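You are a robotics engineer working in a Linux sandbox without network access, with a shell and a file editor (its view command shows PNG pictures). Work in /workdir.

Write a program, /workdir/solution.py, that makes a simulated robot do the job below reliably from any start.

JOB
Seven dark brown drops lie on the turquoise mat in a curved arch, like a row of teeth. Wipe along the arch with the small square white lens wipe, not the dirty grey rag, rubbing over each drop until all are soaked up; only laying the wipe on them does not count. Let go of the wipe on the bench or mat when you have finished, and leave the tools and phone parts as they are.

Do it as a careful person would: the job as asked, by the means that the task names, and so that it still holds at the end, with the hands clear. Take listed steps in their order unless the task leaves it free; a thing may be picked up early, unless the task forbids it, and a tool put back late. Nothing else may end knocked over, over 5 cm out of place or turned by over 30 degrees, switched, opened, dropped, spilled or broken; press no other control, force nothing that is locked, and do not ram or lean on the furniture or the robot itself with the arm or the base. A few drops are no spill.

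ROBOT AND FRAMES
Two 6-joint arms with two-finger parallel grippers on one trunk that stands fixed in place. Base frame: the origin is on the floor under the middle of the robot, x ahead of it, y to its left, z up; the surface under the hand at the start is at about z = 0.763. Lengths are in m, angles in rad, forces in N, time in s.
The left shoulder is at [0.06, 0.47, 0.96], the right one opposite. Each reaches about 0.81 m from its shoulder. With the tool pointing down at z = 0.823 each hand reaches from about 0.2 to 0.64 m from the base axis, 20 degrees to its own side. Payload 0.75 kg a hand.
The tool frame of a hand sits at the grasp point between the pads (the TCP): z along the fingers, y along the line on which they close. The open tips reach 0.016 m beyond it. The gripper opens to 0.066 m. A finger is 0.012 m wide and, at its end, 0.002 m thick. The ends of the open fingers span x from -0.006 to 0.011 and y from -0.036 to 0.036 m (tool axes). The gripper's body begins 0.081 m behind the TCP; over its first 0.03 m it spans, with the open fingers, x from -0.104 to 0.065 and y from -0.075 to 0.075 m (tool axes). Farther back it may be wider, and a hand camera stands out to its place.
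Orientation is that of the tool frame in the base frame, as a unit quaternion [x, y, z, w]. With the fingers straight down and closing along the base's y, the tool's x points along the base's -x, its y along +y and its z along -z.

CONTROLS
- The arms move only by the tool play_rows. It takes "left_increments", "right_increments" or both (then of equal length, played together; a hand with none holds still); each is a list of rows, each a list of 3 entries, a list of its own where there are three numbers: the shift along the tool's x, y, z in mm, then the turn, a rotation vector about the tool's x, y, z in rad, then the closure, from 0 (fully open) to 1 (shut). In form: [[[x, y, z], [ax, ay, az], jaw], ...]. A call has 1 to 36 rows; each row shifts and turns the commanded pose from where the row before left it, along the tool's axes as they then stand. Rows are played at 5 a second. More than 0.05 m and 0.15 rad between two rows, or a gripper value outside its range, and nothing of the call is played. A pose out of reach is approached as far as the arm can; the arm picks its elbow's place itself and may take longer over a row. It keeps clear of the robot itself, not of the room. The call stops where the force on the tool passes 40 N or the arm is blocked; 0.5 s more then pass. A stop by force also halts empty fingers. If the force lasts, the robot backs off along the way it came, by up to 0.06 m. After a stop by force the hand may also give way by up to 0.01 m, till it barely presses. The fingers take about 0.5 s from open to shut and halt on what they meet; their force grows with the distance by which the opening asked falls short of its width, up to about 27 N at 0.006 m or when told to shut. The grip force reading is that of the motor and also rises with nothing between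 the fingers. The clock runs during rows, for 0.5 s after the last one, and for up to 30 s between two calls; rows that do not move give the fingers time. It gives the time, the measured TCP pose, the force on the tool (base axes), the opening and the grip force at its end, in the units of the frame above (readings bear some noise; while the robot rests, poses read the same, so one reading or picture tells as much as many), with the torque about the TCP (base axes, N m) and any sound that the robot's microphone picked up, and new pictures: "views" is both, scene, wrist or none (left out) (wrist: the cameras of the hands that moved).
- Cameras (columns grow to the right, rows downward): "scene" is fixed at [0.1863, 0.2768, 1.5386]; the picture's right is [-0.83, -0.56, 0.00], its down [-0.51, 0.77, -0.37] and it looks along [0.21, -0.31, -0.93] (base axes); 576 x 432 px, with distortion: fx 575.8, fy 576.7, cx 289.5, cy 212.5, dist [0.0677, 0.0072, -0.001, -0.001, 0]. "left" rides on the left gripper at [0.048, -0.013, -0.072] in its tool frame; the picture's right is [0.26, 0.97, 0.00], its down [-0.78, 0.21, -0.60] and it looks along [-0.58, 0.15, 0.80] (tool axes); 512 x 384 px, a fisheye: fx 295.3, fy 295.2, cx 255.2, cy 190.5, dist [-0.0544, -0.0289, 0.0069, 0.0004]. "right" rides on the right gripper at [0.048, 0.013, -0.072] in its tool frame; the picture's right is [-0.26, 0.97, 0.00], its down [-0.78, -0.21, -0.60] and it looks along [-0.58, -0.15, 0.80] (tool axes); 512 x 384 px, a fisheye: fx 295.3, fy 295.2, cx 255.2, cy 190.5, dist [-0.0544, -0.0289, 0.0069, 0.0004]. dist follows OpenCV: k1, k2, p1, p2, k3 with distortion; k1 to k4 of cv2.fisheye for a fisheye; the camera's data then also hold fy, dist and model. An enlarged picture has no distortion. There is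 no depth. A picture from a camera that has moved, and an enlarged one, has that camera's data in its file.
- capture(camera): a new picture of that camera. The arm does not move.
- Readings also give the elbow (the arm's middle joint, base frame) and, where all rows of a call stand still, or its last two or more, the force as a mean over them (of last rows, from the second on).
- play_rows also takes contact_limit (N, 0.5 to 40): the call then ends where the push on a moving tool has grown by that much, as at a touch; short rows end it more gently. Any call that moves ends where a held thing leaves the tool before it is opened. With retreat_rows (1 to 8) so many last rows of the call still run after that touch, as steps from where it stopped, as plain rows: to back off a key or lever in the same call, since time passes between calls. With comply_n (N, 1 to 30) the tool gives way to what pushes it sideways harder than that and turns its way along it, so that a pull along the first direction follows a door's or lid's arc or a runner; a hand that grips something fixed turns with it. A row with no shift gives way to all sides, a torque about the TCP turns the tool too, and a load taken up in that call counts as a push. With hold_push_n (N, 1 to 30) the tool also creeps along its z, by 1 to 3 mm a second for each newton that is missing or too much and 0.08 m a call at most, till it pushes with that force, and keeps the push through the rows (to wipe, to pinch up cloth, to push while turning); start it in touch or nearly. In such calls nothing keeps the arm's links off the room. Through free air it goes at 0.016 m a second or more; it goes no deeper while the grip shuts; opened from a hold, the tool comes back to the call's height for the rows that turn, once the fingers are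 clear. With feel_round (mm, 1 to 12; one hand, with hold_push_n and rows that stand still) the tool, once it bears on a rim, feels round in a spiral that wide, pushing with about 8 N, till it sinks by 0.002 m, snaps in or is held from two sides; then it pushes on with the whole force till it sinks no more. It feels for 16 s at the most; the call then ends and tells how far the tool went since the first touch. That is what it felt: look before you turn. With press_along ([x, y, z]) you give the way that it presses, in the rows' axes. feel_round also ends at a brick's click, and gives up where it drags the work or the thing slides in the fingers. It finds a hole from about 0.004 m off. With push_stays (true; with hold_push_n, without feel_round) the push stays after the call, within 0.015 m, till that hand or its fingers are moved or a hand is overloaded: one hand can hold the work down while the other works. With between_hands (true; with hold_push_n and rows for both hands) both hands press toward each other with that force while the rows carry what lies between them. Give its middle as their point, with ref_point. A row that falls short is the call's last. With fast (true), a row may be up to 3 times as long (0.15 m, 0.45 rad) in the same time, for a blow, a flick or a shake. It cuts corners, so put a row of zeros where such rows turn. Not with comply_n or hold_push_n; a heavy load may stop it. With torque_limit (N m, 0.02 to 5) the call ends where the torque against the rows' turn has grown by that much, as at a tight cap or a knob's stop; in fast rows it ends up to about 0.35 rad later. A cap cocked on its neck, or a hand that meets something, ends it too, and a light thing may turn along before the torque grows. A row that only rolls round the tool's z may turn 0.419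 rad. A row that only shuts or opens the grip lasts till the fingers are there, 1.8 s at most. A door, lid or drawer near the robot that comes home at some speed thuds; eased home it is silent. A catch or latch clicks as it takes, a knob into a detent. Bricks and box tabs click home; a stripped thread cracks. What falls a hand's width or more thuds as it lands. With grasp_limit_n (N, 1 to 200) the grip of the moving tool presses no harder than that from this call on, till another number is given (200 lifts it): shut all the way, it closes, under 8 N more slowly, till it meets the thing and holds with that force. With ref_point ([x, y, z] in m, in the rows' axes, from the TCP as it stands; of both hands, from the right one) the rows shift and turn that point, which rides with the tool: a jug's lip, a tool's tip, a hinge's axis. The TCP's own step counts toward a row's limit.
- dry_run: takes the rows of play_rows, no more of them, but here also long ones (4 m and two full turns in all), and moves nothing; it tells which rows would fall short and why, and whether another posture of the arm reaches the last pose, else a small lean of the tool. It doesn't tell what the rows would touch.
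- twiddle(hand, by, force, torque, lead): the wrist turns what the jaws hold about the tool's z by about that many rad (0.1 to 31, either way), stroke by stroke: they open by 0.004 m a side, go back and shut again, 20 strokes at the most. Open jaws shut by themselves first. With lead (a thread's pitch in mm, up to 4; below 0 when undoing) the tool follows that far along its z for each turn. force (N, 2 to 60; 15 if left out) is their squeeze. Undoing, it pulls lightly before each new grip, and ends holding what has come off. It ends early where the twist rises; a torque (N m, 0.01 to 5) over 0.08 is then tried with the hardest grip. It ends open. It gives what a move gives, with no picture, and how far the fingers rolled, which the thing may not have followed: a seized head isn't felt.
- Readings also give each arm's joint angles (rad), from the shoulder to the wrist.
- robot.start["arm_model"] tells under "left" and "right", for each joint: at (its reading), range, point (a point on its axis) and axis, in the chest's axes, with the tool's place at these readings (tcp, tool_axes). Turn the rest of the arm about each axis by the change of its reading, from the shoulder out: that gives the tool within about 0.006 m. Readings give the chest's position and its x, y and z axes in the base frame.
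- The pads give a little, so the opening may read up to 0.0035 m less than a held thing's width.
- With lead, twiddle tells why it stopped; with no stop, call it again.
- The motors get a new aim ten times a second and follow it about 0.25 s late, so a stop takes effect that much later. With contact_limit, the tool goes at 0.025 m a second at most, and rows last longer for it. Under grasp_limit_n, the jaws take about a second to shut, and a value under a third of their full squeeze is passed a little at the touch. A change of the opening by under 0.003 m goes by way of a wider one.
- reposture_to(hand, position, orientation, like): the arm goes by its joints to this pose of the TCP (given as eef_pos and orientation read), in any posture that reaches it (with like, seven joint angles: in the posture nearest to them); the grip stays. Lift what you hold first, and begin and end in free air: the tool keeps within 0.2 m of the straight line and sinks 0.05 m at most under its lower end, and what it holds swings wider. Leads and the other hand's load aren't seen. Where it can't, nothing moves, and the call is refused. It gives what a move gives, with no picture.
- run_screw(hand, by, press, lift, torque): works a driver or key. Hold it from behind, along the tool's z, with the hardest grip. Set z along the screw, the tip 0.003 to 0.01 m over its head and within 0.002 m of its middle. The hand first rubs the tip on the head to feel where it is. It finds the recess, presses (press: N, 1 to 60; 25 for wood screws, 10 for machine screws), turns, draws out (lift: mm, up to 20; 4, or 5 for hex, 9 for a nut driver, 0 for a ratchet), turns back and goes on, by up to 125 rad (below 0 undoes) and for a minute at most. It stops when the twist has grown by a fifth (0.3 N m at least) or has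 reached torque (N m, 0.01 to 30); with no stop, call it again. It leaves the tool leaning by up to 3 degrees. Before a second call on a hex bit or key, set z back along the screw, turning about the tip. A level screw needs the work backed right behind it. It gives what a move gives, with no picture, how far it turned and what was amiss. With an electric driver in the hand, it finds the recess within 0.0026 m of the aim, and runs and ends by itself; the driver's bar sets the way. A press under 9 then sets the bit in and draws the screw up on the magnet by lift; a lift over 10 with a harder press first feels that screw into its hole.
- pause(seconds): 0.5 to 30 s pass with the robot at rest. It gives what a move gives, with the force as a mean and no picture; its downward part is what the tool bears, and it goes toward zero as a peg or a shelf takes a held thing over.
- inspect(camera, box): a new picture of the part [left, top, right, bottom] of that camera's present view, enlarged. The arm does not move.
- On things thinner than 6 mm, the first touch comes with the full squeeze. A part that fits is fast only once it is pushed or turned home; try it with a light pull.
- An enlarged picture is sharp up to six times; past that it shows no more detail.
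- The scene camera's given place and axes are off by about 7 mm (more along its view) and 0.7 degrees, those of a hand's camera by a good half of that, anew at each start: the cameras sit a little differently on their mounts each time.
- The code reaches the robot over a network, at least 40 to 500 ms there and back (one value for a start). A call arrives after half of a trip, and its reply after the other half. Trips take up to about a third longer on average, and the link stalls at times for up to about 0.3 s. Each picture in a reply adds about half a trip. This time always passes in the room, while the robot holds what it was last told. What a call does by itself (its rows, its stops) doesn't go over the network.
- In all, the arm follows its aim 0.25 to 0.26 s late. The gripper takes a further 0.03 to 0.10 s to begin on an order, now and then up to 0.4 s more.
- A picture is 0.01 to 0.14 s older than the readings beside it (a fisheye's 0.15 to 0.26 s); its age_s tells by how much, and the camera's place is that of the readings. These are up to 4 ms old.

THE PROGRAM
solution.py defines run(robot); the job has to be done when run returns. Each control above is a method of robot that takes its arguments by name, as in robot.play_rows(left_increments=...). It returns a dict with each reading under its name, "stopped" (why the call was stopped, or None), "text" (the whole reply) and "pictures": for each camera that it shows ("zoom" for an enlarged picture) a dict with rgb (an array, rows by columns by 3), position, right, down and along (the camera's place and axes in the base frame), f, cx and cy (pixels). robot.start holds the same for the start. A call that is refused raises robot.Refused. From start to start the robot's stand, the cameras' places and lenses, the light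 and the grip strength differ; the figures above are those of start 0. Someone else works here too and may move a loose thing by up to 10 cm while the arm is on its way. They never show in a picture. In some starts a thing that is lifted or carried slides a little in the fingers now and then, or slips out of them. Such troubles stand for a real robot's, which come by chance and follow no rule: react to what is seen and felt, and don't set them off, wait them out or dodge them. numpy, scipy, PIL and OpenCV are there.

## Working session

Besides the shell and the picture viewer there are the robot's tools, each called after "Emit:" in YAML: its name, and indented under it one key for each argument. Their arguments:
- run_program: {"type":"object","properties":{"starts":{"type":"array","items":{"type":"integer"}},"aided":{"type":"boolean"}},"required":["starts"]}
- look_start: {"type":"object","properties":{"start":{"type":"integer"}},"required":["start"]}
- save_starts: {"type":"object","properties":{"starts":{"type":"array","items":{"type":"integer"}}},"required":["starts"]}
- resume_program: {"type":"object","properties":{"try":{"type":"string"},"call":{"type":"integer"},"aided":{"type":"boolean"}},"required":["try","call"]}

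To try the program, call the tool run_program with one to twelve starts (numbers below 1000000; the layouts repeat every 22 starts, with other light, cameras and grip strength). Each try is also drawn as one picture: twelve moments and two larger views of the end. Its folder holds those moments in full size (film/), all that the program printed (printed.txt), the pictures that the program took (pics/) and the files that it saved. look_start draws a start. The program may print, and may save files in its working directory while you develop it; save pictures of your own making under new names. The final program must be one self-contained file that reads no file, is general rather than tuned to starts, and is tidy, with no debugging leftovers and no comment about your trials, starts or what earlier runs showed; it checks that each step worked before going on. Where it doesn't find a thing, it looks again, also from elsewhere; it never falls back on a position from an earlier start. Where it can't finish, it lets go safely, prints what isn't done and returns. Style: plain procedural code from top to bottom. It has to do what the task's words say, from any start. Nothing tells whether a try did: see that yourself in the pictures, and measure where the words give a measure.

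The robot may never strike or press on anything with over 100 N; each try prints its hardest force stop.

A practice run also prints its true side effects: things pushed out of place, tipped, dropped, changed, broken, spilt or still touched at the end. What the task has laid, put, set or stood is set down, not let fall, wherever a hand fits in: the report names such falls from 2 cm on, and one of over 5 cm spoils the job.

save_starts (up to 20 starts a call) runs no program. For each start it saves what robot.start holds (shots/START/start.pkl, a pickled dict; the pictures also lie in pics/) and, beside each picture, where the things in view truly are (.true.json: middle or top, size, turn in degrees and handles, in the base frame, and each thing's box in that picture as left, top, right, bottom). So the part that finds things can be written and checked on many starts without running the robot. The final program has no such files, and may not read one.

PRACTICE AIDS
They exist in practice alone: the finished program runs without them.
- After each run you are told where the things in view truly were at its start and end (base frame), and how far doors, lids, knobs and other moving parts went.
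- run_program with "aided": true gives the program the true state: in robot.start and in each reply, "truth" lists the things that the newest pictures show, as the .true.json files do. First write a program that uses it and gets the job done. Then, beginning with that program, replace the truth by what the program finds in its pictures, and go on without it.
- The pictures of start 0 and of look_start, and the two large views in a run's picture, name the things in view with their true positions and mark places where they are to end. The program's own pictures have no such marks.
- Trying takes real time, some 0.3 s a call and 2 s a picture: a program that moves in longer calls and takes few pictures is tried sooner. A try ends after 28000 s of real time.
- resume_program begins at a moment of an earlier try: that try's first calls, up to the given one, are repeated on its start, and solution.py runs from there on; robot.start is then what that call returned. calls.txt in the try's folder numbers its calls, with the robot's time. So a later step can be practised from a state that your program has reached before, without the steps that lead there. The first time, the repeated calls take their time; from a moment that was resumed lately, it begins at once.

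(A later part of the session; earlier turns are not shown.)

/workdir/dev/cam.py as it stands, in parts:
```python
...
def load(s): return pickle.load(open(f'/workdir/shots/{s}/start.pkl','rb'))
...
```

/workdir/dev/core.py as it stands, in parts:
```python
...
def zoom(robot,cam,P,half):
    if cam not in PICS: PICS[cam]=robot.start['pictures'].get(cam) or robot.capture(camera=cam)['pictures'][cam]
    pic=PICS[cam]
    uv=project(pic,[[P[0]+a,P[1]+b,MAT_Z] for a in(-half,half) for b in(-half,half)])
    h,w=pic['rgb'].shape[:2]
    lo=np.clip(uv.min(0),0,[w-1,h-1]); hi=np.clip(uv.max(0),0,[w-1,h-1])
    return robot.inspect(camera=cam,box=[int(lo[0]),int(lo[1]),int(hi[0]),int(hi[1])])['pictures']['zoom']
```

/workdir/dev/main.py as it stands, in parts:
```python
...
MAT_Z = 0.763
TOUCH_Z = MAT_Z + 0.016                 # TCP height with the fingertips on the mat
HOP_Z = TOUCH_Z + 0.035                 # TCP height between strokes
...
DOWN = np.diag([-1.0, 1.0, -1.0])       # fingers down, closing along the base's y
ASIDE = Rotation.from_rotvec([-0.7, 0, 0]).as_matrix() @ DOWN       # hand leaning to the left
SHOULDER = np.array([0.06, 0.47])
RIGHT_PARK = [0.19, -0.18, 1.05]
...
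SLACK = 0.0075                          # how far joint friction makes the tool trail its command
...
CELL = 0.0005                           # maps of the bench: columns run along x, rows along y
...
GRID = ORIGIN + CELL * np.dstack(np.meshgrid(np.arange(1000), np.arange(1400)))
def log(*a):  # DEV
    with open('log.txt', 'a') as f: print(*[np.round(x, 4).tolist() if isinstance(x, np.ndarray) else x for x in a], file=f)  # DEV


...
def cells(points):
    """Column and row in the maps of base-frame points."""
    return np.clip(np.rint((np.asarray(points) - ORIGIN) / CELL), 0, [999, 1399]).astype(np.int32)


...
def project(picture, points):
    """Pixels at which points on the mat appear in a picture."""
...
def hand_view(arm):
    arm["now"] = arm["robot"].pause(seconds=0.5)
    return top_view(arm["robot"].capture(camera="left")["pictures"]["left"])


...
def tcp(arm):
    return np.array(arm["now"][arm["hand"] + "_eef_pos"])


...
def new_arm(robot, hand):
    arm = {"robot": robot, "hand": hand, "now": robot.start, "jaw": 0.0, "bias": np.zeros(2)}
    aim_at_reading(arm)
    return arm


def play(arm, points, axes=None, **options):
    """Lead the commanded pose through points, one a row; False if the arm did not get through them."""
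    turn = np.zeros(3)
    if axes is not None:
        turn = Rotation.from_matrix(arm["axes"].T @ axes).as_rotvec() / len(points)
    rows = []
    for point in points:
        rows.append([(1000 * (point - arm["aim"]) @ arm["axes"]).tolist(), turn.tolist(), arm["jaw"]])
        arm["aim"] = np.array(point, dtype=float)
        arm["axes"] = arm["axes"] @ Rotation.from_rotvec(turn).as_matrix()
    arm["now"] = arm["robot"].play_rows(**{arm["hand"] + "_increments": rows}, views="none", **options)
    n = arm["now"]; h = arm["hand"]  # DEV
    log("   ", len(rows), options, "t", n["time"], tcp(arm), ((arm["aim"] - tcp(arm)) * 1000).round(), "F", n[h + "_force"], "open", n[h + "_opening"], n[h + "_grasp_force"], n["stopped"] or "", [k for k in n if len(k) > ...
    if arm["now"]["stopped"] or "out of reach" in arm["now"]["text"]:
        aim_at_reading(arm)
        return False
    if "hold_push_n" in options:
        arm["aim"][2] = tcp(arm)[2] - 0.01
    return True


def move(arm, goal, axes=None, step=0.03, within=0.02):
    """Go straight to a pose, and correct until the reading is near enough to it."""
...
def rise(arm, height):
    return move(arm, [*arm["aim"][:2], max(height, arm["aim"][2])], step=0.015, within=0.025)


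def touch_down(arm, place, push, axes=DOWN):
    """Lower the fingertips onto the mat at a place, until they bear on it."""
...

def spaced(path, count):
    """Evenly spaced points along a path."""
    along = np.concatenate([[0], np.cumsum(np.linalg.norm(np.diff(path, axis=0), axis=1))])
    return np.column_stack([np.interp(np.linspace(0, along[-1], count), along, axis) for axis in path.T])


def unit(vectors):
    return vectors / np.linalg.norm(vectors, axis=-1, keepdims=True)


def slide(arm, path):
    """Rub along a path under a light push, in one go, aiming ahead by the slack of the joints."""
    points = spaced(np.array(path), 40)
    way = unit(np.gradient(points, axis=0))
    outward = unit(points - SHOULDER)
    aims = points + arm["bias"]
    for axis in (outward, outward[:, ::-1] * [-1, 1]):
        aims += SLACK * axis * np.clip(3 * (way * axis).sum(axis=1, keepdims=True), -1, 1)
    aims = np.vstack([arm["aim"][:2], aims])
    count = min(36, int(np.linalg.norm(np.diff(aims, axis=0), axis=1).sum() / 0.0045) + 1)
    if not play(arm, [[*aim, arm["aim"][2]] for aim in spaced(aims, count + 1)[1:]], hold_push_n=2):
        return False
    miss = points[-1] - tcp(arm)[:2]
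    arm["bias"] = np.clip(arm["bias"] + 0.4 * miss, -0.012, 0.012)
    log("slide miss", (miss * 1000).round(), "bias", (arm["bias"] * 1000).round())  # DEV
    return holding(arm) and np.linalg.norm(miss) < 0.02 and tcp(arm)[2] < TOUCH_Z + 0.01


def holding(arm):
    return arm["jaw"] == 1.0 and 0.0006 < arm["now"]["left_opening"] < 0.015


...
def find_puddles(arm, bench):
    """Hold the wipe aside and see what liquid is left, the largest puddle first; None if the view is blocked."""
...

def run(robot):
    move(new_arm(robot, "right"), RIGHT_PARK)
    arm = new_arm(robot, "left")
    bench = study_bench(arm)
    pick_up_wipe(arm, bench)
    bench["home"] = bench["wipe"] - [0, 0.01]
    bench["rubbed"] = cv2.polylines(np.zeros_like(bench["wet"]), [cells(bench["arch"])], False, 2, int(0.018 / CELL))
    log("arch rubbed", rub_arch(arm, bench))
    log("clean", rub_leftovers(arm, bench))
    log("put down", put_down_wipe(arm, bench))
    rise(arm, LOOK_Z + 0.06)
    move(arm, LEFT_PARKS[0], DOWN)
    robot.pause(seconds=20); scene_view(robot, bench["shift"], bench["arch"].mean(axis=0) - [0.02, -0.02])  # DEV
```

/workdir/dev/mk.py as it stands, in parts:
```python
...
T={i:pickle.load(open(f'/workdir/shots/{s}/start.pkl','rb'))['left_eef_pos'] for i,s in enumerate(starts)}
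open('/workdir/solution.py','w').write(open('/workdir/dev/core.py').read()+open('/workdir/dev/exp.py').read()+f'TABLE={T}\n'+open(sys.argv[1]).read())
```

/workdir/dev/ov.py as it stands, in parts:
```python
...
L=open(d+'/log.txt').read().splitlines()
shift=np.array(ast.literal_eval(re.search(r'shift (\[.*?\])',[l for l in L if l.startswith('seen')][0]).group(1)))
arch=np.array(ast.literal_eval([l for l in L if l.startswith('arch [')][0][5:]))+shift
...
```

View /tmp/m.png

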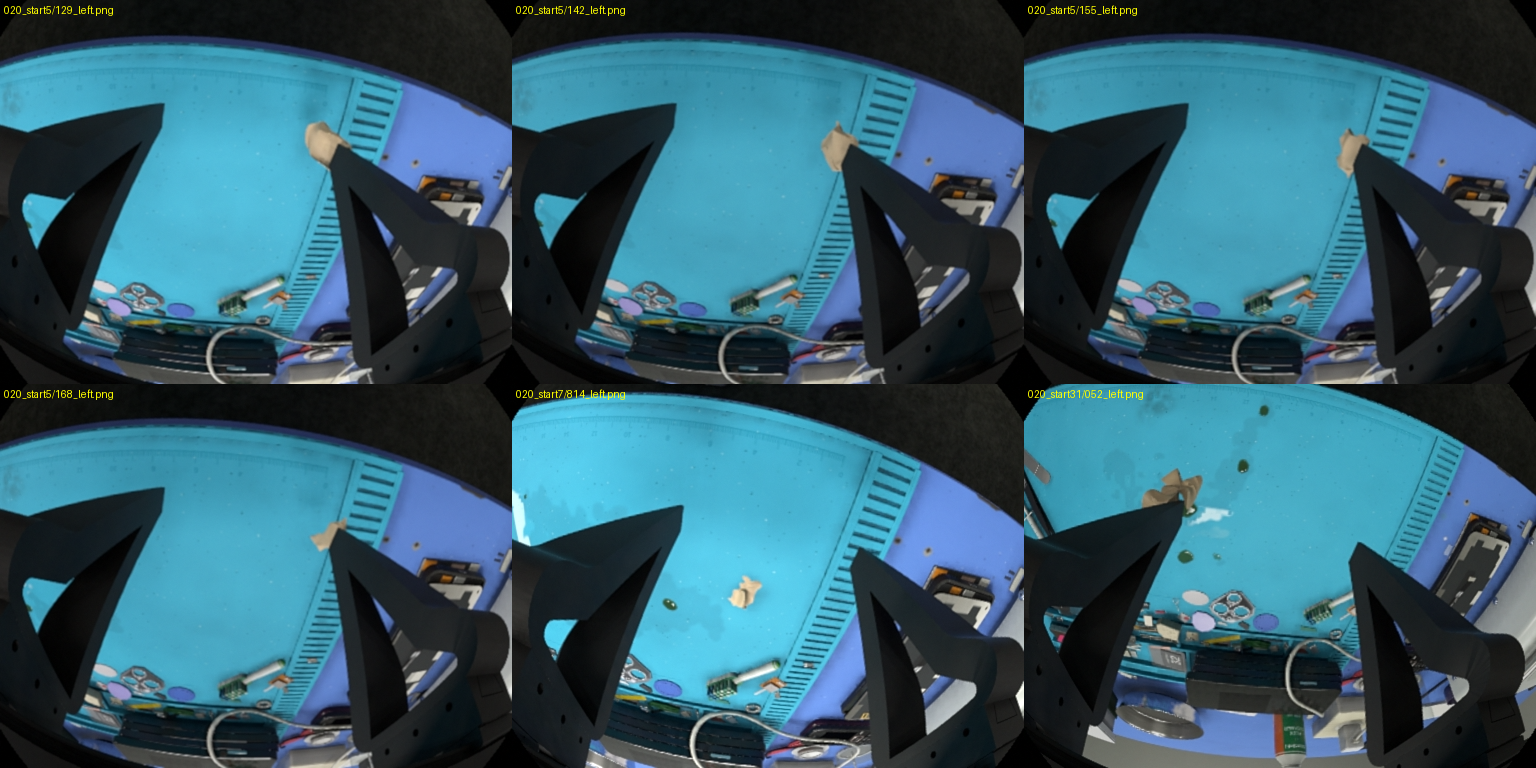

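```bash
cd /workdir && python - <<'E'
s=open('dev/main.py').read()
s=s.replace('''ASIDE = Rotation.from_rotvec([-0.7, 0, 0]).as_matrix() @ DOWN       # hand leaning to the left
''','''SLANT = Rotation.from_rotvec([-0.3, 0, 0]).as_matrix() @ DOWN       # leaning to the left, to reach farther
ASIDE = Rotation.from_rotvec([-0.7, 0, 0]).as_matrix() @ DOWN       # leaning out of the scene camera's view
''')
s=s.replace('''    rows = []
    for point in points:''','''    if "hold_push_n" in options:
        options["press_along"] = (-arm["axes"][2]).tolist()
    rows = []
    for point in points:''')
s=s.replace('log("   ", len(rows), options,','log("   ", len(rows), options.get("hold_push_n", ""),').replace('n["stopped"] or ""','(n["stopped"] or "")[:60]')
a=s.index('def spaced('); b=s.index('def unit(')
s=s[:a]+'''def spaced(path, step):
    """Evenly spaced points along a path."""
    along = np.concatenate([[0], np.cumsum(np.linalg.norm(np.diff(path, axis=0), axis=1))])
    marks = np.linspace(0, along[-1], int(along[-1] / step) + 2)
    return np.column_stack([np.interp(marks, along, axis) for axis in np.transpose(path)])


'''+s[b:]
a=s.index('def slide('); b=s.index('def holding(')
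s=s[:a]+'''def slide(arm, path, step=0.007):
    """Rub along a path under a light push, aiming ahead by the slack of the joints."""
    points = spaced(path, 0.002) - 0.016 * arm["axes"][:2, 2]
    way = unit(np.gradient(points, axis=0))
    outward = unit(points - SHOULDER)
    aims = points + arm["bias"]
    for axis in (outward, outward[:, ::-1] * [-1, 1]):
        aims += SLACK * axis * np.clip(3 * (way * axis).sum(axis=1, keepdims=True), -1, 1)
    aims = spaced([arm["aim"][:2], *aims], step)[1:]
    for part in np.array_split(aims, np.ceil(len(aims) / 36)):
        if not play(arm, [[*aim, arm["aim"][2]] for aim in part], hold_push_n=2):
            return False
    miss = points[-1] - tcp(arm)[:2]
    log("slide miss", (miss * 1000).round(), "bias", (arm["bias"] * 1000).round())  # DEV
    return holding(arm) and np.linalg.norm(miss) < 0.025 and tcp(arm)[2] < TOUCH_Z + 0.01


'''+s[b:]
s=s.replace("0.0006 < arm","0.0004 < arm")
open('dev/main.py','w').write(s)
E
cat > dev/build.py <<'E'
"""build.py EXP RUN: solution.py = main.py without run() + bench data of an earlier run + experiment"""
import sys,re
s=open('/workdir/dev/main.py').read(); s=s[:s.index('def run(robot)')]
L=open('/workdir/runs/%s/log.txt'%sys.argv[2]).read().splitlines()
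shift=re.search(r'shift (\[.*?\])',[l for l in L if l.startswith('seen')][0]).group(1)
arch=[l for l in L if l.startswith('arch [')][0][5:]
s+='''
def resumed(robot, jaw=1.0):
    log("arch", np.array(%s)); log("seen shift", np.array(%s))
    arm = new_arm(robot, "left"); arm["jaw"] = jaw; shift = np.array(%s); arch = np.array(%s) + shift
    robot.start["pictures"] = robot.capture(camera="scene")["pictures"]
    wet = np.zeros(GRID.shape[:2], np.uint8); cv2.polylines(wet, [cells(arch)], False, 1, int(0.028 / CELL))
    clear = np.uint8((abs(GRID - arch.mean(0) + [0.03, -0.03]) < [0.085, 0.13]).all(-1))
    robot.inspect(camera="scene", box=[0, 0, 100, 100])
    return arm, {"arch": arch, "shift": shift, "wet": wet, "clear": clear}
'''%(arch,shift,shift,arch)
open('/workdir/solution.py','w').write(s+open('/workdir/dev/'+sys.argv[1]).read())
E
cat > dev/x1.py <<'E'
def peel(arm, place):
    rise(arm, HOP_Z); touch_down(arm, place, 2)
    slide(arm, [place, place + [0.04, 0]])
    arm["jaw"] = 0.8
    play(arm, arm["aim"] + np.linspace([0, 0, 0.01], [0.045, 0, 0.025], 12))
    rise(arm, HOP_Z); arm["jaw"] = 0.0
    move(arm, [*place - [0.0, 0], HOP_Z + 0.01]); hand_view(arm)
def run(robot):
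    arm, bench = resumed(robot); arch = bench["arch"]
    bench["wet"] |= bench["clear"] & (abs(GRID[..., 1] - arch[:, 1].mean()) < 0.085) & (GRID[..., 0] < arch[:, 0].max() + 0.02)
    find_puddles(arm, bench)
    for k in range(3):
        xs = arch[:, 0].max() + 0.016 - 0.002 * k - 0.0065 * np.arange(15)
        path = [[x, y] for i, x in enumerate(xs) for y in [arch[0, 1] + 0.02, arch[-1, 1] - 0.02][::(-1) ** (i + k)]]
        touch_down(arm, path[0], 2, SLANT); slide(arm, path)
        find_puddles(arm, bench)
    robot.pause(seconds=20); find_puddles(arm, bench)
    peel(arm, arch.mean(0) + [-0.075, 0.1])
E
python dev/build.py x1.py 020_start7 && python -c "import solution"
```

```text
(no output)
```

Emit:
resume_program:
  try: "020_start7"
  call: 30

```text
start 7: the program ran to its end; ended at 396 s after 76 calls; force stops 0; side effects: wipe is still touched; picture: runs/021_start7/film.png
truly, at the start (base frame, m): lens wipe middle [0.34, 0.24, 0.764], its own corners [[0.315, 0.292, 0.767], [0.293, 0.206, 0.763], [0.365, 0.189, 0.764], [0.386, 0.274, 0.766]], 100% lying open; steel spatula middle [0.308, -0.054, 0.765], turned 54.0 degrees; black tweezers arm middle [0.346, -0.049, 0.767], turned to 3.0 degrees (shut 3.0, open 0.0); black tweezers middle [0.353, -0.045, 0.764], turned 29.0 degrees; glue syringe plunger middle [0.367, -0.058, 0.766], slid to 0.0 (shut 0.0, open 0.019); laminator lid middle [0.386, 0.602, 0.861], turned to -0.0 degrees (shut 0.0, open 100.0); glue syringe middle [0.399, -0.039, 0.766], turned -150.0 degrees; glue crumb middle [0.297, -0.119, 0.764], turned -90.0 degrees; new screen middle [0.393, 0.38, 0.769], turned -178.0 degrees; steel spudger middle [0.392, -0.08, 0.766], turned 23.0 degrees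; open phone frame middle [0.385, 0.378, 0.765], turned 179.0 degrees; backlight panel middle [0.377, 0.375, 0.761], turned -177.0 degrees; spray pump middle [0.585, 0.427, 0.924], slid to -0.0 (shut 0.0, open 0.006); flux syringe plunger middle [0.337, -0.14, 0.766], slid to 0.0 (shut 0.0, open 0.019); tape wad middle [0.291, 0.442, 0.761], turned -90.0 degrees; flux syringe middle [0.374, -0.129, 0.766], turned -164.0 degrees
truly, at the end (base frame, m): lens wipe middle [0.298, 0.253, 0.801], its own corners [[0.301, 0.258, 0.808], [0.284, 0.256, 0.791], [0.304, 0.245, 0.786], [0.305, 0.261, 0.805]], 8% lying open; toothbrush head middle [0.423, 0.244, 0.769], turned -43.0 degrees; film tab middle [0.347, 0.336, 0.76], turned -90.0 degrees; charging port flex middle [0.434, 0.266, 0.766], turned -118.0 degrees; round pry pick middle [0.463, 0.188, 0.764], turned -90.0 degrees; circuit strip middle [0.466, 0.233, 0.763], turned -90.0 degrees; camera bezel middle [0.45, 0.141, 0.764], turned -48.0 degrees; lens ring middle [0.469, 0.263, 0.764], turned -90.0 degrees; plastic disc middle [0.44, 0.112, 0.763], turned -90.0 degrees; backlight panel middle [0.377, 0.375, 0.761], turned -177.0 degrees; plastic shim middle [0.47, 0.168, 0.764], turned -90.0 degrees; open phone frame middle [0.385, 0.378, 0.765], turned 179.0 degrees; new screen middle [0.393, 0.38, 0.769], turned -178.0 degrees; pull tab middle [0.473, 0.147, 0.763], turned -87.0 degrees; antenna strip middle [0.489, 0.2, 0.763], turned -90.0 degrees; eject pin middle [0.454, 0.102, 0.763], turned 100.0 degrees
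truly, parts that move: black tweezers arm turns from 3 (shut) to 0 (open) degrees: 3 at the start, 3 to 3 on the way, 3 at the end; glue syringe plunger slides from 0 (shut) to 19 (open) mm: 0 at the start, 0 to 0 on the way, 0 at the end; laminator lid turns from 0 (shut) to 100 (open) degrees: -0 at the start, -0 to -0 on the way, -0 at the end; spray pump slides from 0 (shut) to 6 (open) mm: -0 at the start, -0 to -0 on the way, -0 at the end; flux syringe plunger slides from 0 (shut) to 19 (open) mm: 0 at the start, 0 to 0 on the way, 0 at the end; hash key slides from 0 (shut) to 1 (open) mm: -0 at the start, -0 to -0 on the way, -0 at the end; nine key slides from 0 (shut) to 1 (open) mm: -0 at the start, -0 to -0 on the way, -0 at the end; six key slides from 0 (shut) to 1 (open) mm: -0 at the start, -0 to -0 on the way, -0 at the end
```

```bash
cd /workdir; cut -c1-170 runs/021_start7/log.txt | head -32; grep SURVEY runs/021_start7/log.txt; tail -12 runs/021_start7/log.txt | cut -c1-170; python dev/ov.py runs/021_start7 0 5 /tmp/a.png; python - <<'E'
from PIL import Image; import glob
a=Image.open('/tmp/a.png'); a.paste(Image.open(sorted(glob.glob('/workdir/runs/021_start7/pics/*left.png'))[-1]),(1340,440)); a.save('/tmp/m.png')
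E
```

```text
arch [[0.3382, 0.1657], [0.3641, 0.1589], [0.3808, 0.1412], [0.388, 0.1162], [0.381, 0.0926], [0.3636, 0.0729], [0.3383, 0.0669]]
seen shift [0.0105, -0.0048]
    1  t 76.1 [0.3405, 0.2466, 0.8489] [0.0, 0.0, -0.0] F [5.6, -3.5, -1.5] open 0.0018 7.9  
    1  t 77.1 [0.3409, 0.2465, 0.8505] [-1.0, -1.0, -2.0] F [4.0, -2.6, -0.2] open 0.0018 7.4  
hidden 0.0
SURVEY t 77.1 area 561 [(341, 0.399, 0.122), (161, 0.352, 0.081), (54, 0.38, 0.065), (5, 0.324, 0.054)]
    4  t 79.4 [0.4131, 0.1848, 0.8195] [1.0, -4.0, -5.0] F [-10.5, 7.8, 2.4] open 0.0018 7.5  
    3  t 80.8 [0.4147, 0.1841, 0.7864] [-0.0, -3.0, -5.0] F [-9.3, 6.3, 4.9] open 0.0018 7.9  
    3 2 t 82.2 [0.415, 0.184, 0.7828] [-0.0, -3.0, -2.0] F [-8.2, 6.2, 4.5] open 0.0018 8.2  
    3 2 t 83.6 [0.4154, 0.1834, 0.7798] [-1.0, -3.0, -7.0] F [-8.3, 5.6, 5.3] open 0.0018 8.0  
    3 2 t 85.0 [0.4157, 0.183, 0.7795] [-1.0, -2.0, -10.0] F [-8.9, 7.7, 9.7] open 0.0018 7.5  
    36 2 t 93.0 [0.4094, 0.1179, 0.7794] [-1.0, 15.0, -10.0] F [9.3, -17.0, 8.4] open 0.0019 7.7  
    36 2 t 100.9 [0.4003, 0.0495, 0.7798] [-13.0, 1.0, -10.0] F [16.4, -14.2, 4.6] open 0.0018 7.3  
    36 2 t 108.9 [0.3948, 0.1098, 0.7798] [-7.0, -6.0, -10.0] F [-10.3, 13.2, 9.0] open 0.0018 8.2  
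    36 2 t 116.9 [0.3834, 0.1808, 0.7796] [-14.0, 5.0, -10.0] F [16.4, -9.0, 5.7] open 0.0018 7.3  
    36 2 t 124.9 [0.3724, 0.1098, 0.7796] [-3.0, 14.0, -10.0] F [7.8, -17.8, 8.4] open 0.0018 7.6  
    36 2 t 132.8 [0.3671, 0.0464, 0.7798] [-15.0, -0.0, -10.0] F [14.0, -10.7, 4.9] open 0.0018 7.8  
    36 2 t 140.8 [0.3556, 0.12, 0.7797] [-7.0, -6.0, -10.0] F [-9.3, 14.4, 9.2] open 0.0018 7.3  
    36 2 t 148.8 [0.3473, 0.1802, 0.7797] [-8.0, 12.0, -10.0] F [9.9, -14.6, 7.6] open 0.0018 7.6  
    36 2 t 156.8 [0.3354, 0.1006, 0.7797] [-4.0, 14.0, -10.0] F [8.3, -17.7, 8.4] open 0.0018 7.8  
    36 2 t 164.8 [0.3279, 0.0411, 0.7799] [-7.0, -5.0, -10.0] F [-8.0, 15.9, 7.1] open 0.002 8.2  
slide miss [-4.0, 6.0] bias [0.0, 0.0]
    3  t 166.2 [0.3217, 0.0432, 0.8019] [-1.0, -7.0, 12.0] F [-1.0, 1.7, -8.6] open 0.002 8.0  
    8  t 168.5 [0.3404, 0.2442, 0.8484] [-0.0, 2.0, 1.0] F [10.9, -4.4, -6.9] open 0.002 7.6  
hidden 0.0
SURVEY t 168.5 area 406 [(153, 0.395, 0.137), (109, 0.38, 0.063), (94, 0.4, 0.116), (24, 0.358, 0.109), (17, 0.402, 0.069), (8, 0.408, 0.047)]
    8  t 171.8 [0.4141, 0.0467, 0.8208] [-2.0, -5.0, -7.0] F [-12.0, 13.4, 0.7] open 0.002 8.5  
    3  t 173.2 [0.4168, 0.0441, 0.791] [-4.0, -2.0, -10.0] F [1.5, 0.2, 4.0] open 0.002 7.5  
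    3 2 t 174.6 [0.4168, 0.0438, 0.786] [-4.0, -2.0, -5.0] F [0.3, -0.1, 5.2] open 0.002 8.7  
    3 2 t 176.0 [0.4166, 0.0439, 0.7808] [-4.0, -2.0, -5.0] F [0.1, 2.0, 4.4] open 0.002 7.3  
    3 2 t 177.4 [0.4168, 0.0432, 0.7796] [-4.0, -1.0, -9.0] F [-1.5, 3.0, 9.5] open 0.002 8.3  
    33 2 t 184.8 [0.4113, 0.1363, 0.7798] [-5.0, -6.0, -10.0] F [-10.9, 11.5, 7.1] open 0.002 8.0  
SURVEY t 77.1 area 561 [(341, 0.399, 0.122), (161, 0.352, 0.081), (54, 0.38, 0.065), (5, 0.324, 0.054)]
SURVEY t 168.5 area 406 [(153, 0.395, 0.137), (109, 0.38, 0.063), (94, 0.4, 0.116), (24, 0.358, 0.109), (17, 0.402, 0.069), (8, 0.408, 0.047)]
SURVEY t 261.3 area 407 [(174, 0.402, 0.051), (117, 0.399, 0.114), (45, 0.396, 0.139), (27, 0.356, 0.11), (24, 0.384, 0.153), (10, 0.339, 0.084), (7, 0.328, 0.051), (3, 0.401, 0.067)]
SURVEY t 351.6 area 496 [(116, 0.401, 0.05), (110, 0.395, 0.138), (103, 0.4, 0.115), (74, 0.327, 0.049), (48, 0.355, 0.113), (22, 0.375, 0.138), (14, 0.372, 0.157), (10, 0.381, 0.064)]
SURVEY t 375.2 area 500 [(116, 0.401, 0.05), (111, 0.395, 0.138), (104, 0.4, 0.115), (74, 0.327, 0.049), (49, 0.355, 0.113), (22, 0.375, 0.138), (15, 0.372, 0.157), (8, 0.381, 0.064)]
    1  t 377.1 [0.3437, 0.2474, 0.849] [-3.0, -2.0, 0.0] F [4.1, -1.6, -5.1] open 0.002 7.9  
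    6  t 379.1 [0.3048, 0.2144, 0.8197] [-4.0, -3.0, -6.0] F [-7.8, 9.5, 0.9] open 0.002 7.9  
    3  t 380.5 [0.3079, 0.2117, 0.7909] [-8.0, -0.0, -10.0] F [2.9, -2.3, 5.2] open 0.002 8.3  
    3 2 t 382.1 [0.3073, 0.212, 0.7874] [-7.0, -0.0, -6.0] F [1.4, -0.8, 5.9] open 0.002 8.3  
    3 2 t 383.4 [0.3074, 0.2117, 0.7845] [-7.0, -0.0, -7.0] F [1.8, -1.5, 6.2] open 0.002 8.3  
    3 2 t 384.8 [0.3073, 0.2118, 0.7819] [-7.0, -0.0, -7.0] F [2.4, -0.9, 5.6] open 0.002 7.7  
    3 2 t 386.2 [0.3073, 0.2116, 0.7802] [-7.0, -0.0, -8.0] F [-2.1, 3.9, 6.0] open 0.002 7.6  
    8 2 t 388.6 [0.3503, 0.2112, 0.7798] [1.0, 1.0, -10.0] F [-15.9, 8.5, 9.7] open 0.002 7.2  
slide miss [-10.0, 0.0] bias [0.0, 0.0]
    12  t 391.8 [0.3971, 0.2136, 0.8025] [-1.0, -2.0, -8.0] F [-12.1, 7.8, 2.1] open 0.0127 0.0  
    2  t 392.9 [0.3936, 0.2166, 0.8069] [2.0, -5.0, 7.0] F [-1.3, 0.0, -8.9] open 0.0127 0.1  
    4  t 394.6 [0.3044, 0.2166, 0.823] [-4.0, -5.0, 1.0] F [9.9, -9.5, -3.9] open 0.066 0.0  
```

View /tmp/m.png

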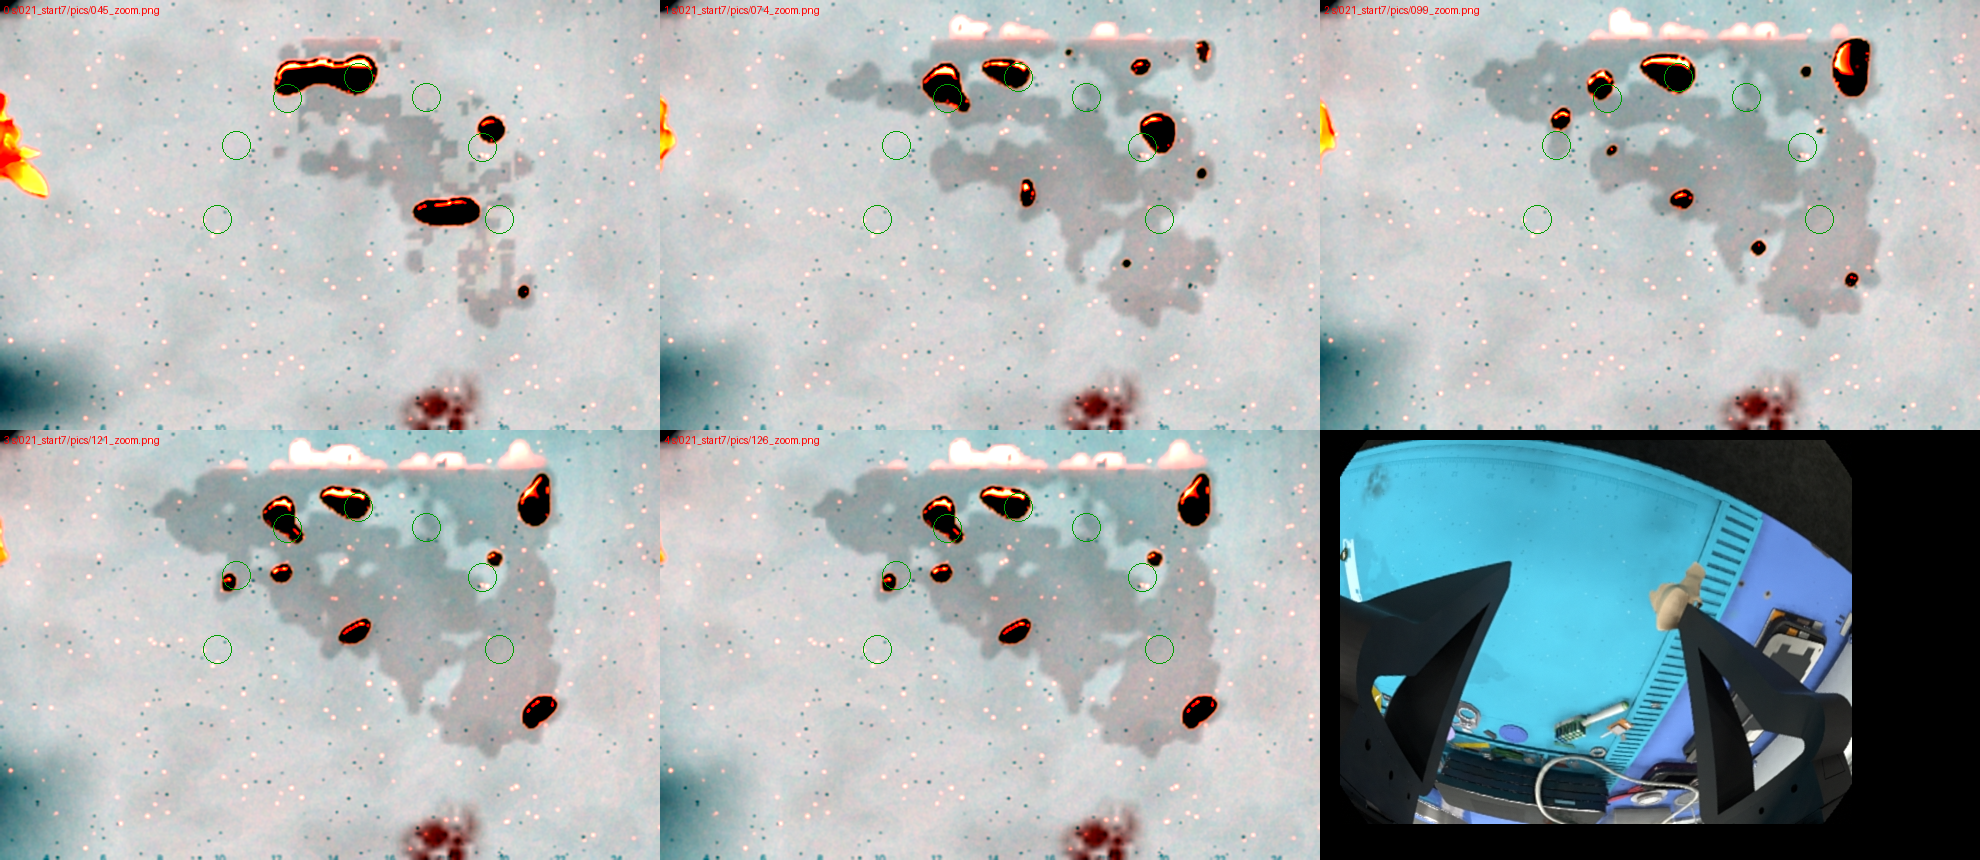

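```bash
cd /workdir && cat > dev/vol.py <<'E'
"""optical density of puddles and film in the survey pictures of a run"""
import sys,glob,json,re,ast,numpy as np,cv2
sys.path.insert(0,'/workdir/dev')
import main as M
from PIL import Image
def lp(f):
    j=json.load(open(f[:-4]+'.json')); p={k:(np.array(v) if isinstance(v,list) else v) for k,v in j.items()}
    p['rgb']=np.array(Image.open(f).convert('RGB')); return p
for d in sys.argv[1:]:
  L=open(d+'/log.txt').read().splitlines()
  arch=np.array(ast.literal_eval([l for l in L if l.startswith('arch [')][0][5:]))
  fs=sorted(glob.glob(d+'/pics/*zoom.png'),key=lambda f:int(f.split('/')[-1].split('_')[0]))
  c=arch.mean(0)-[0.022,-0.005]; res=0.00035; W,H=580,350
  gy,gx=np.meshgrid(c[1]+res*(W/2-np.arange(W)),c[0]+res*(H/2-np.arange(H)))
  for f in fs:
    p=lp(f); uv=M.project(p,np.dstack([gx,gy])).astype(np.float32)
    im=cv2.remap(p['rgb'].astype(np.float32),uv[...,0],uv[...,1],cv2.INTER_LINEAR)
    R,G,B=im.transpose(2,0,1); mat=((G>1.5*R)&(B>1.5*R)&(B>0.95*G)&(G>60))
    if mat.mean()<0.5: continue
    yy,xx=np.mgrid[:H,:W]/500.; X=np.stack([xx**i*yy**j for i in range(4) for j in range(4-i)],-1); w=mat.copy()
    for _ in range(6):
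        bg=X@np.linalg.lstsq(X[w],im[w],rcond=None)[0]; w=mat&(B>0.985*bg[...,2])&(B<1.06*bg[...,2])
    r=im/np.maximum(bg,1); rs=cv2.GaussianBlur(r.astype(np.float32),(0,0),1.5)
    film=(rs[...,2]<0.972)&(rs[...,2]>0.88)&mat; a=(res*1000)**2
    pud=((r[...,2]<0.55)&(G>1.05*B)&(G>R)).astype(np.uint8); out=[]
    for k in cv2.findContours(cv2.morphologyEx(pud,cv2.MORPH_CLOSE,np.ones((7,7))),cv2.RETR_EXTERNAL,cv2.CHAIN_APPROX_NONE)[0]:
        m=cv2.drawContours(np.zeros_like(pud),[k],-1,1,-1); core=(cv2.erode(m,np.ones((5,5)))&pud)>0
        if core.sum()>3: out.append((round(m.sum()*a),*np.round(np.percentile(r[core],30,axis=0),2).tolist()))
    out.sort(reverse=True); V=sum(o[0]*-np.log(o[2]) for o in out)
    print(f[5:],'film',round(film.sum()*a),np.median(r[film],0).round(3) if film.any() else '','area',sum(o[0] for o in out),'aOD',round(V),out[:4])
E
python dev/vol.py runs/020_start7 runs/021_start7
```

```text
020_start7/pics/004_zoom.png film 1163 [0.957 0.947 0.946] area 1133 aOD 1489 [(194, 0.51, 0.3, 0.12), (178, 0.5, 0.28, 0.11), (177, 0.51, 0.29, 0.12), (149, 0.51, 0.26, 0.11)]
020_start7/pics/040_zoom.png film 3202 [0.946 0.945 0.945] area 454 aOD 386 [(257, 0.63, 0.46, 0.29), (149, 0.58, 0.37, 0.19), (48, 0.65, 0.45, 0.27)]
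020_start7/pics/079_zoom.png film 6261 [0.942 0.939 0.94 ] area 309 aOD 247 [(115, 0.65, 0.49, 0.33), (70, 0.66, 0.53, 0.4), (65, 0.55, 0.32, 0.16), (35, 0.65, 0.49, 0.31)]
020_start7/pics/125_zoom.png film 7368 [0.941 0.938 0.939] area 201 aOD 143 [(63, 0.66, 0.53, 0.39), (43, 0.66, 0.47, 0.3), (43, 0.64, 0.51, 0.37), (40, 0.64, 0.46, 0.31)]
020_start7/pics/171_zoom.png film 7793 [0.941 0.938 0.939] area 207 aOD 147 [(84, 0.64, 0.52, 0.38), (56, 0.63, 0.45, 0.29), (21, 0.69, 0.56, 0.42), (19, 0.69, 0.54, 0.38)]
020_start7/pics/224_zoom.png film 8282 [0.94  0.938 0.938] area 152 aOD 119 [(42, 0.62, 0.41, 0.25), (37, 0.64, 0.47, 0.3), (36, 0.66, 0.54, 0.41), (28, 0.61, 0.44, 0.28)]
020_start7/pics/287_zoom.png film 8785 [0.941 0.939 0.939] area 152 aOD 111 [(45, 0.65, 0.48, 0.32), (45, 0.64, 0.52, 0.38), (42, 0.63, 0.45, 0.28), (10, 0.65, 0.48, 0.3)]
020_start7/pics/335_zoom.png film 8872 [0.94  0.938 0.938] area 183 aOD 138 [(56, 0.65, 0.47, 0.31), (50, 0.68, 0.56, 0.42), (46, 0.64, 0.45, 0.28), (31, 0.6, 0.38, 0.21)]
020_start7/pics/371_zoom.png film 9372 [0.94  0.938 0.938] area 154 aOD 115 [(80, 0.63, 0.44, 0.28), (39, 0.66, 0.56, 0.43), (29, 0.65, 0.47, 0.31), (6, 0.7, 0.47, 0.31)]
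020_start7/pics/411_zoom.png film 9593 [0.939 0.937 0.938] area 224 aOD 180 [(92, 0.63, 0.46, 0.29), (48, 0.67, 0.49, 0.33), (48, 0.6, 0.4, 0.23), (22, 0.6, 0.42, 0.25)]
020_start7/pics/455_zoom.png film 9960 [0.939 0.938 0.938] area 202 aOD 166 [(52, 0.6, 0.41, 0.23), (49, 0.66, 0.49, 0.34), (49, 0.64, 0.46, 0.3), (33, 0.61, 0.44, 0.28)]
020_start7/pics/503_zoom.png film 10450 [0.939 0.938 0.938] area 192 aOD 157 [(52, 0.64, 0.47, 0.31), (51, 0.6, 0.41, 0.24), (45, 0.67, 0.49, 0.34), (37, 0.58, 0.39, 0.22)]
020_start7/pics/550_zoom.png film 10825 [0.94  0.938 0.939] area 236 aOD 194 [(89, 0.6, 0.4, 0.23), (57, 0.64, 0.47, 0.31), (34, 0.67, 0.51, 0.36), (29, 0.58, 0.41, 0.25)]
020_start7/pics/597_zoom.png film 11104 [0.94  0.938 0.939] area 119 aOD 94 [(42, 0.61, 0.43, 0.26), (28, 0.68, 0.53, 0.39), (19, 0.6, 0.4, 0.24), (17, 0.63, 0.49, 0.34)]
020_start7/pics/646_zoom.png film 11241 [0.941 0.938 0.939] area 163 aOD 121 [(48, 0.69, 0.54, 0.39), (43, 0.61, 0.42, 0.26), (27, 0.62, 0.45, 0.29), (25, 0.58, 0.41, 0.24)]
020_start7/pics/697_zoom.png film 11235 [0.941 0.938 0.939] area 168 aOD 133 [(42, 0.63, 0.45, 0.29), (42, 0.61, 0.42, 0.26), (32, 0.59, 0.4, 0.24), (28, 0.62, 0.46, 0.3)]
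020_start7/pics/747_zoom.png film 11530 [0.941 0.938 0.938] area 167 aOD 125 [(42, 0.61, 0.42, 0.25), (41, 0.63, 0.46, 0.3), (22, 0.69, 0.53, 0.39), (20, 0.6, 0.41, 0.25)]
020_start7/pics/802_zoom.png film 11980 [0.94  0.938 0.938] area 110 aOD 90 [(42, 0.61, 0.42, 0.25), (39, 0.62, 0.45, 0.28), (16, 0.58, 0.39, 0.23), (13, 0.71, 0.56, 0.4)]
020_start7/pics/818_zoom.png film 11766 [0.941 0.939 0.939] area 110 aOD 90 [(43, 0.61, 0.42, 0.25), (38, 0.62, 0.45, 0.29), (16, 0.58, 0.39, 0.23), (13, 0.7, 0.55, 0.39)]
021_start7/pics/045_zoom.png film 3026 [0.944 0.942 0.943] area 457 aOD 388 [(259, 0.63, 0.46, 0.29), (149, 0.59, 0.37, 0.19), (49, 0.64, 0.45, 0.27)]
021_start7/pics/074_zoom.png film 5872 [0.937 0.941 0.941] area 337 aOD 267 [(125, 0.6, 0.44, 0.27), (103, 0.62, 0.42, 0.23), (77, 0.65, 0.53, 0.38), (18, 0.62, 0.45, 0.3)]
021_start7/pics/099_zoom.png film 7143 [0.93  0.942 0.943] area 354 aOD 259 [(136, 0.63, 0.47, 0.31), (125, 0.62, 0.49, 0.33), (38, 0.65, 0.53, 0.4), (21, 0.62, 0.45, 0.3)]
021_start7/pics/121_zoom.png film 7705 [0.928 0.942 0.943] area 409 aOD 314 [(95, 0.65, 0.52, 0.37), (88, 0.62, 0.5, 0.35), (82, 0.61, 0.49, 0.34), (70, 0.56, 0.34, 0.16)]
021_start7/pics/126_zoom.png film 7667 [0.928 0.942 0.944] area 406 aOD 310 [(95, 0.64, 0.52, 0.37), (88, 0.62, 0.51, 0.35), (83, 0.61, 0.5, 0.34), (69, 0.56, 0.34, 0.16)]
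```

```bash
cd /workdir && cat > dev/x2.py <<'E'
def shot(robot, arm, tag):
    log("SHOT", tag); robot.pause(seconds=0.5)
    robot.inspect(camera="left", box=[130, 60, 390, 255])
    pic = robot.capture(camera="right")["pictures"]["right"]
    global MAT_Z
    keep = MAT_Z; MAT_Z = tcp(arm)[2] - 0.02
    u, v = project(pic, tcp(arm)[None, :2])[0]; MAT_Z = keep
    robot.inspect(camera="right", box=[int(max(u - 60, 0)), int(max(v - 45, 0)), int(min(u + 60, 511)), int(min(v + 45, 383))])
def run(robot):
    arm, bench = resumed(robot, 0.0)
    R = new_arm(robot, "right")
    move(R, [0.30, -0.08, 0.9], Rotation.from_rotvec([0, 0, 0]).as_matrix() @ DOWN)
    look = Rotation.from_rotvec([0.5, 0, 0]).as_matrix() @ Rotation.from_rotvec([0, 0, np.pi / 2]).as_matrix() @ DOWN
    move(R, [0.33, -0.02, 0.84], look)
    home = np.array([0.345, 0.17])
    def show(tag):
        rise(arm, HOP_Z); arm["jaw"] = 0.0; move(arm, [*home, HOP_Z + 0.01], DOWN); shot(robot, arm, tag)
    show("start")
    arm["jaw"] = 0.6
    move(arm, [0.34, 0.22, HOP_Z]); move(arm, [0.34, 0.22, 0.783], step=0.01)
    play(arm, arm["aim"] + np.linspace([0, 0, 0], [0, -0.09, 0.003], 30))
    show("hover -y")
    arm["jaw"] = 0.6
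    move(arm, [0.34, 0.13, HOP_Z]); move(arm, [0.34, 0.13, 0.787], step=0.01)
    play(arm, arm["aim"] + np.linspace([0, 0, 0], [0, 0.09, 0.003], 30))
    show("hover +y")
    arm["jaw"] = 0.8
    touch_down(arm, [0.34, 0.22], 2); slide(arm, [[0.34, 0.22], [0.34, 0.16]])
    play(arm, arm["aim"] + np.linspace([0, 0, 0.01], [0, -0.04, 0.03], 16))
    show("press -y")
    arm["jaw"] = 0.8
    touch_down(arm, [0.34, 0.13], 2); slide(arm, [[0.34, 0.13], [0.34, 0.19]])
    play(arm, arm["aim"] + np.linspace([0, 0, 0.01], [0, 0.04, 0.035], 16))
    show("press +y")
E
python dev/build.py x2.py 020_start5 && python -c "import solution"
```

```text
(no output)
```

Emit:
resume_program:
  try: "020_start5"
  call: 104

```text
start 5: the program ran to its end; ended at 255 s after 56 calls; force stops 4, the hardest at 40 N; side effects: wipe is still touched; picture: runs/022_start5/film.png
truly, at the start (base frame, m): lens wipe middle [0.39, 0.24, 0.764], its own corners [[0.365, 0.292, 0.767], [0.343, 0.206, 0.763], [0.415, 0.189, 0.764], [0.436, 0.274, 0.766]], 100% lying open; laminator lid middle [0.436, 0.602, 0.861], turned to -0.0 degrees (shut 0.0, open 100.0); tape wad middle [0.341, 0.442, 0.761], turned -90.0 degrees; laminator power switch middle [0.297, 0.575, 0.809], turned to -12.0 degrees (shut -12.0, open 12.0); contact strip middle [0.344, 0.427, 0.76], turned -90.0 degrees; contact strip middle [0.338, 0.429, 0.76], turned -90.0 degrees; new screen middle [0.443, 0.38, 0.769], turned -178.0 degrees; open phone frame middle [0.435, 0.378, 0.765], turned 179.0 degrees; backlight panel middle [0.427, 0.375, 0.761], turned -177.0 degrees; vacuum laminator middle [0.435, 0.602, 0.806], turned -90.0 degrees; film tab middle [0.397, 0.336, 0.76], turned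 -90.0 degrees; spray pump middle [0.635, 0.427, 0.924], slid to -0.0 (shut 0.0, open 0.006); steel spatula middle [0.358, -0.054, 0.765], turned 54.0 degrees; black tweezers arm middle [0.396, -0.049, 0.767], turned to 3.0 degrees (shut 3.0, open 0.0); black tweezers middle [0.403, -0.045, 0.764], turned 29.0 degrees; foil scrap middle [0.532, 0.439, 0.76], turned -90.0 degrees
truly, at the end (base frame, m): lens wipe middle [0.342, 0.208, 0.804], its own corners [[0.34, 0.21, 0.799], [0.34, 0.201, 0.81], [0.346, 0.207, 0.811], [0.339, 0.206, 0.795]], 3% lying open; steel spatula middle [0.358, -0.054, 0.765], turned 54.0 degrees; black tweezers arm middle [0.396, -0.049, 0.767], turned to 3.0 degrees (shut 3.0, open 0.0); black tweezers middle [0.403, -0.045, 0.764], turned 29.0 degrees; glue syringe plunger middle [0.417, -0.058, 0.766], slid to 0.0 (shut 0.0, open 0.019); glue syringe middle [0.449, -0.039, 0.766], turned -150.0 degrees; steel spudger middle [0.442, -0.08, 0.766], turned 23.0 degrees; toothbrush head middle [0.473, 0.244, 0.769], turned -43.0 degrees; camera bezel middle [0.497, 0.154, 0.764], turned -90.0 degrees; plastic disc middle [0.491, 0.12, 0.763], turned -90.0 degrees; side key middle [0.447, 0.287, 0.766], turned -90.0 degrees; charging port flex middle [0.484, 0.266, 0.766], turned -118.0 degrees; data plug middle [0.341, -0.181, 0.768], turned 165.0 degrees; tape scrap middle [0.49, -0.014, 0.763], turned -90.0 degrees; round pry pick middle [0.513, 0.188, 0.764], turned -90.0 degrees; plastic shim middle [0.52, 0.168, 0.764], turned -90.0 degrees
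truly, parts that move: laminator lid turns from 0 (shut) to 100 (open) degrees: -0 at the start, -0 to -0 on the way, -0 at the end; laminator power switch turns from -12 (shut) to 12 (open) degrees: -12 at the start, -12 to -12 on the way, -12 at the end; spray pump slides from 0 (shut) to 6 (open) mm: -0 at the start, -0 to -0 on the way, -0 at the end; black tweezers arm turns from 3 (shut) to 0 (open) degrees: 3 at the start, 3 to 3 on the way, 3 at the end; nine key slides from 0 (shut) to 1 (open) mm: -0 at the start, -0 to -0 on the way, -0 at the end; hash key slides from 0 (shut) to 1 (open) mm: -0 at the start, -0 to -0 on the way, -0 at the end; six key slides from 0 (shut) to 1 (open) mm: -0 at the start, -0 to -0 on the way, -0 at the end; three key slides from 0 (shut) to 1 (open) mm: -0 at the start, -0 to -0 on the way, -0 at the end
```

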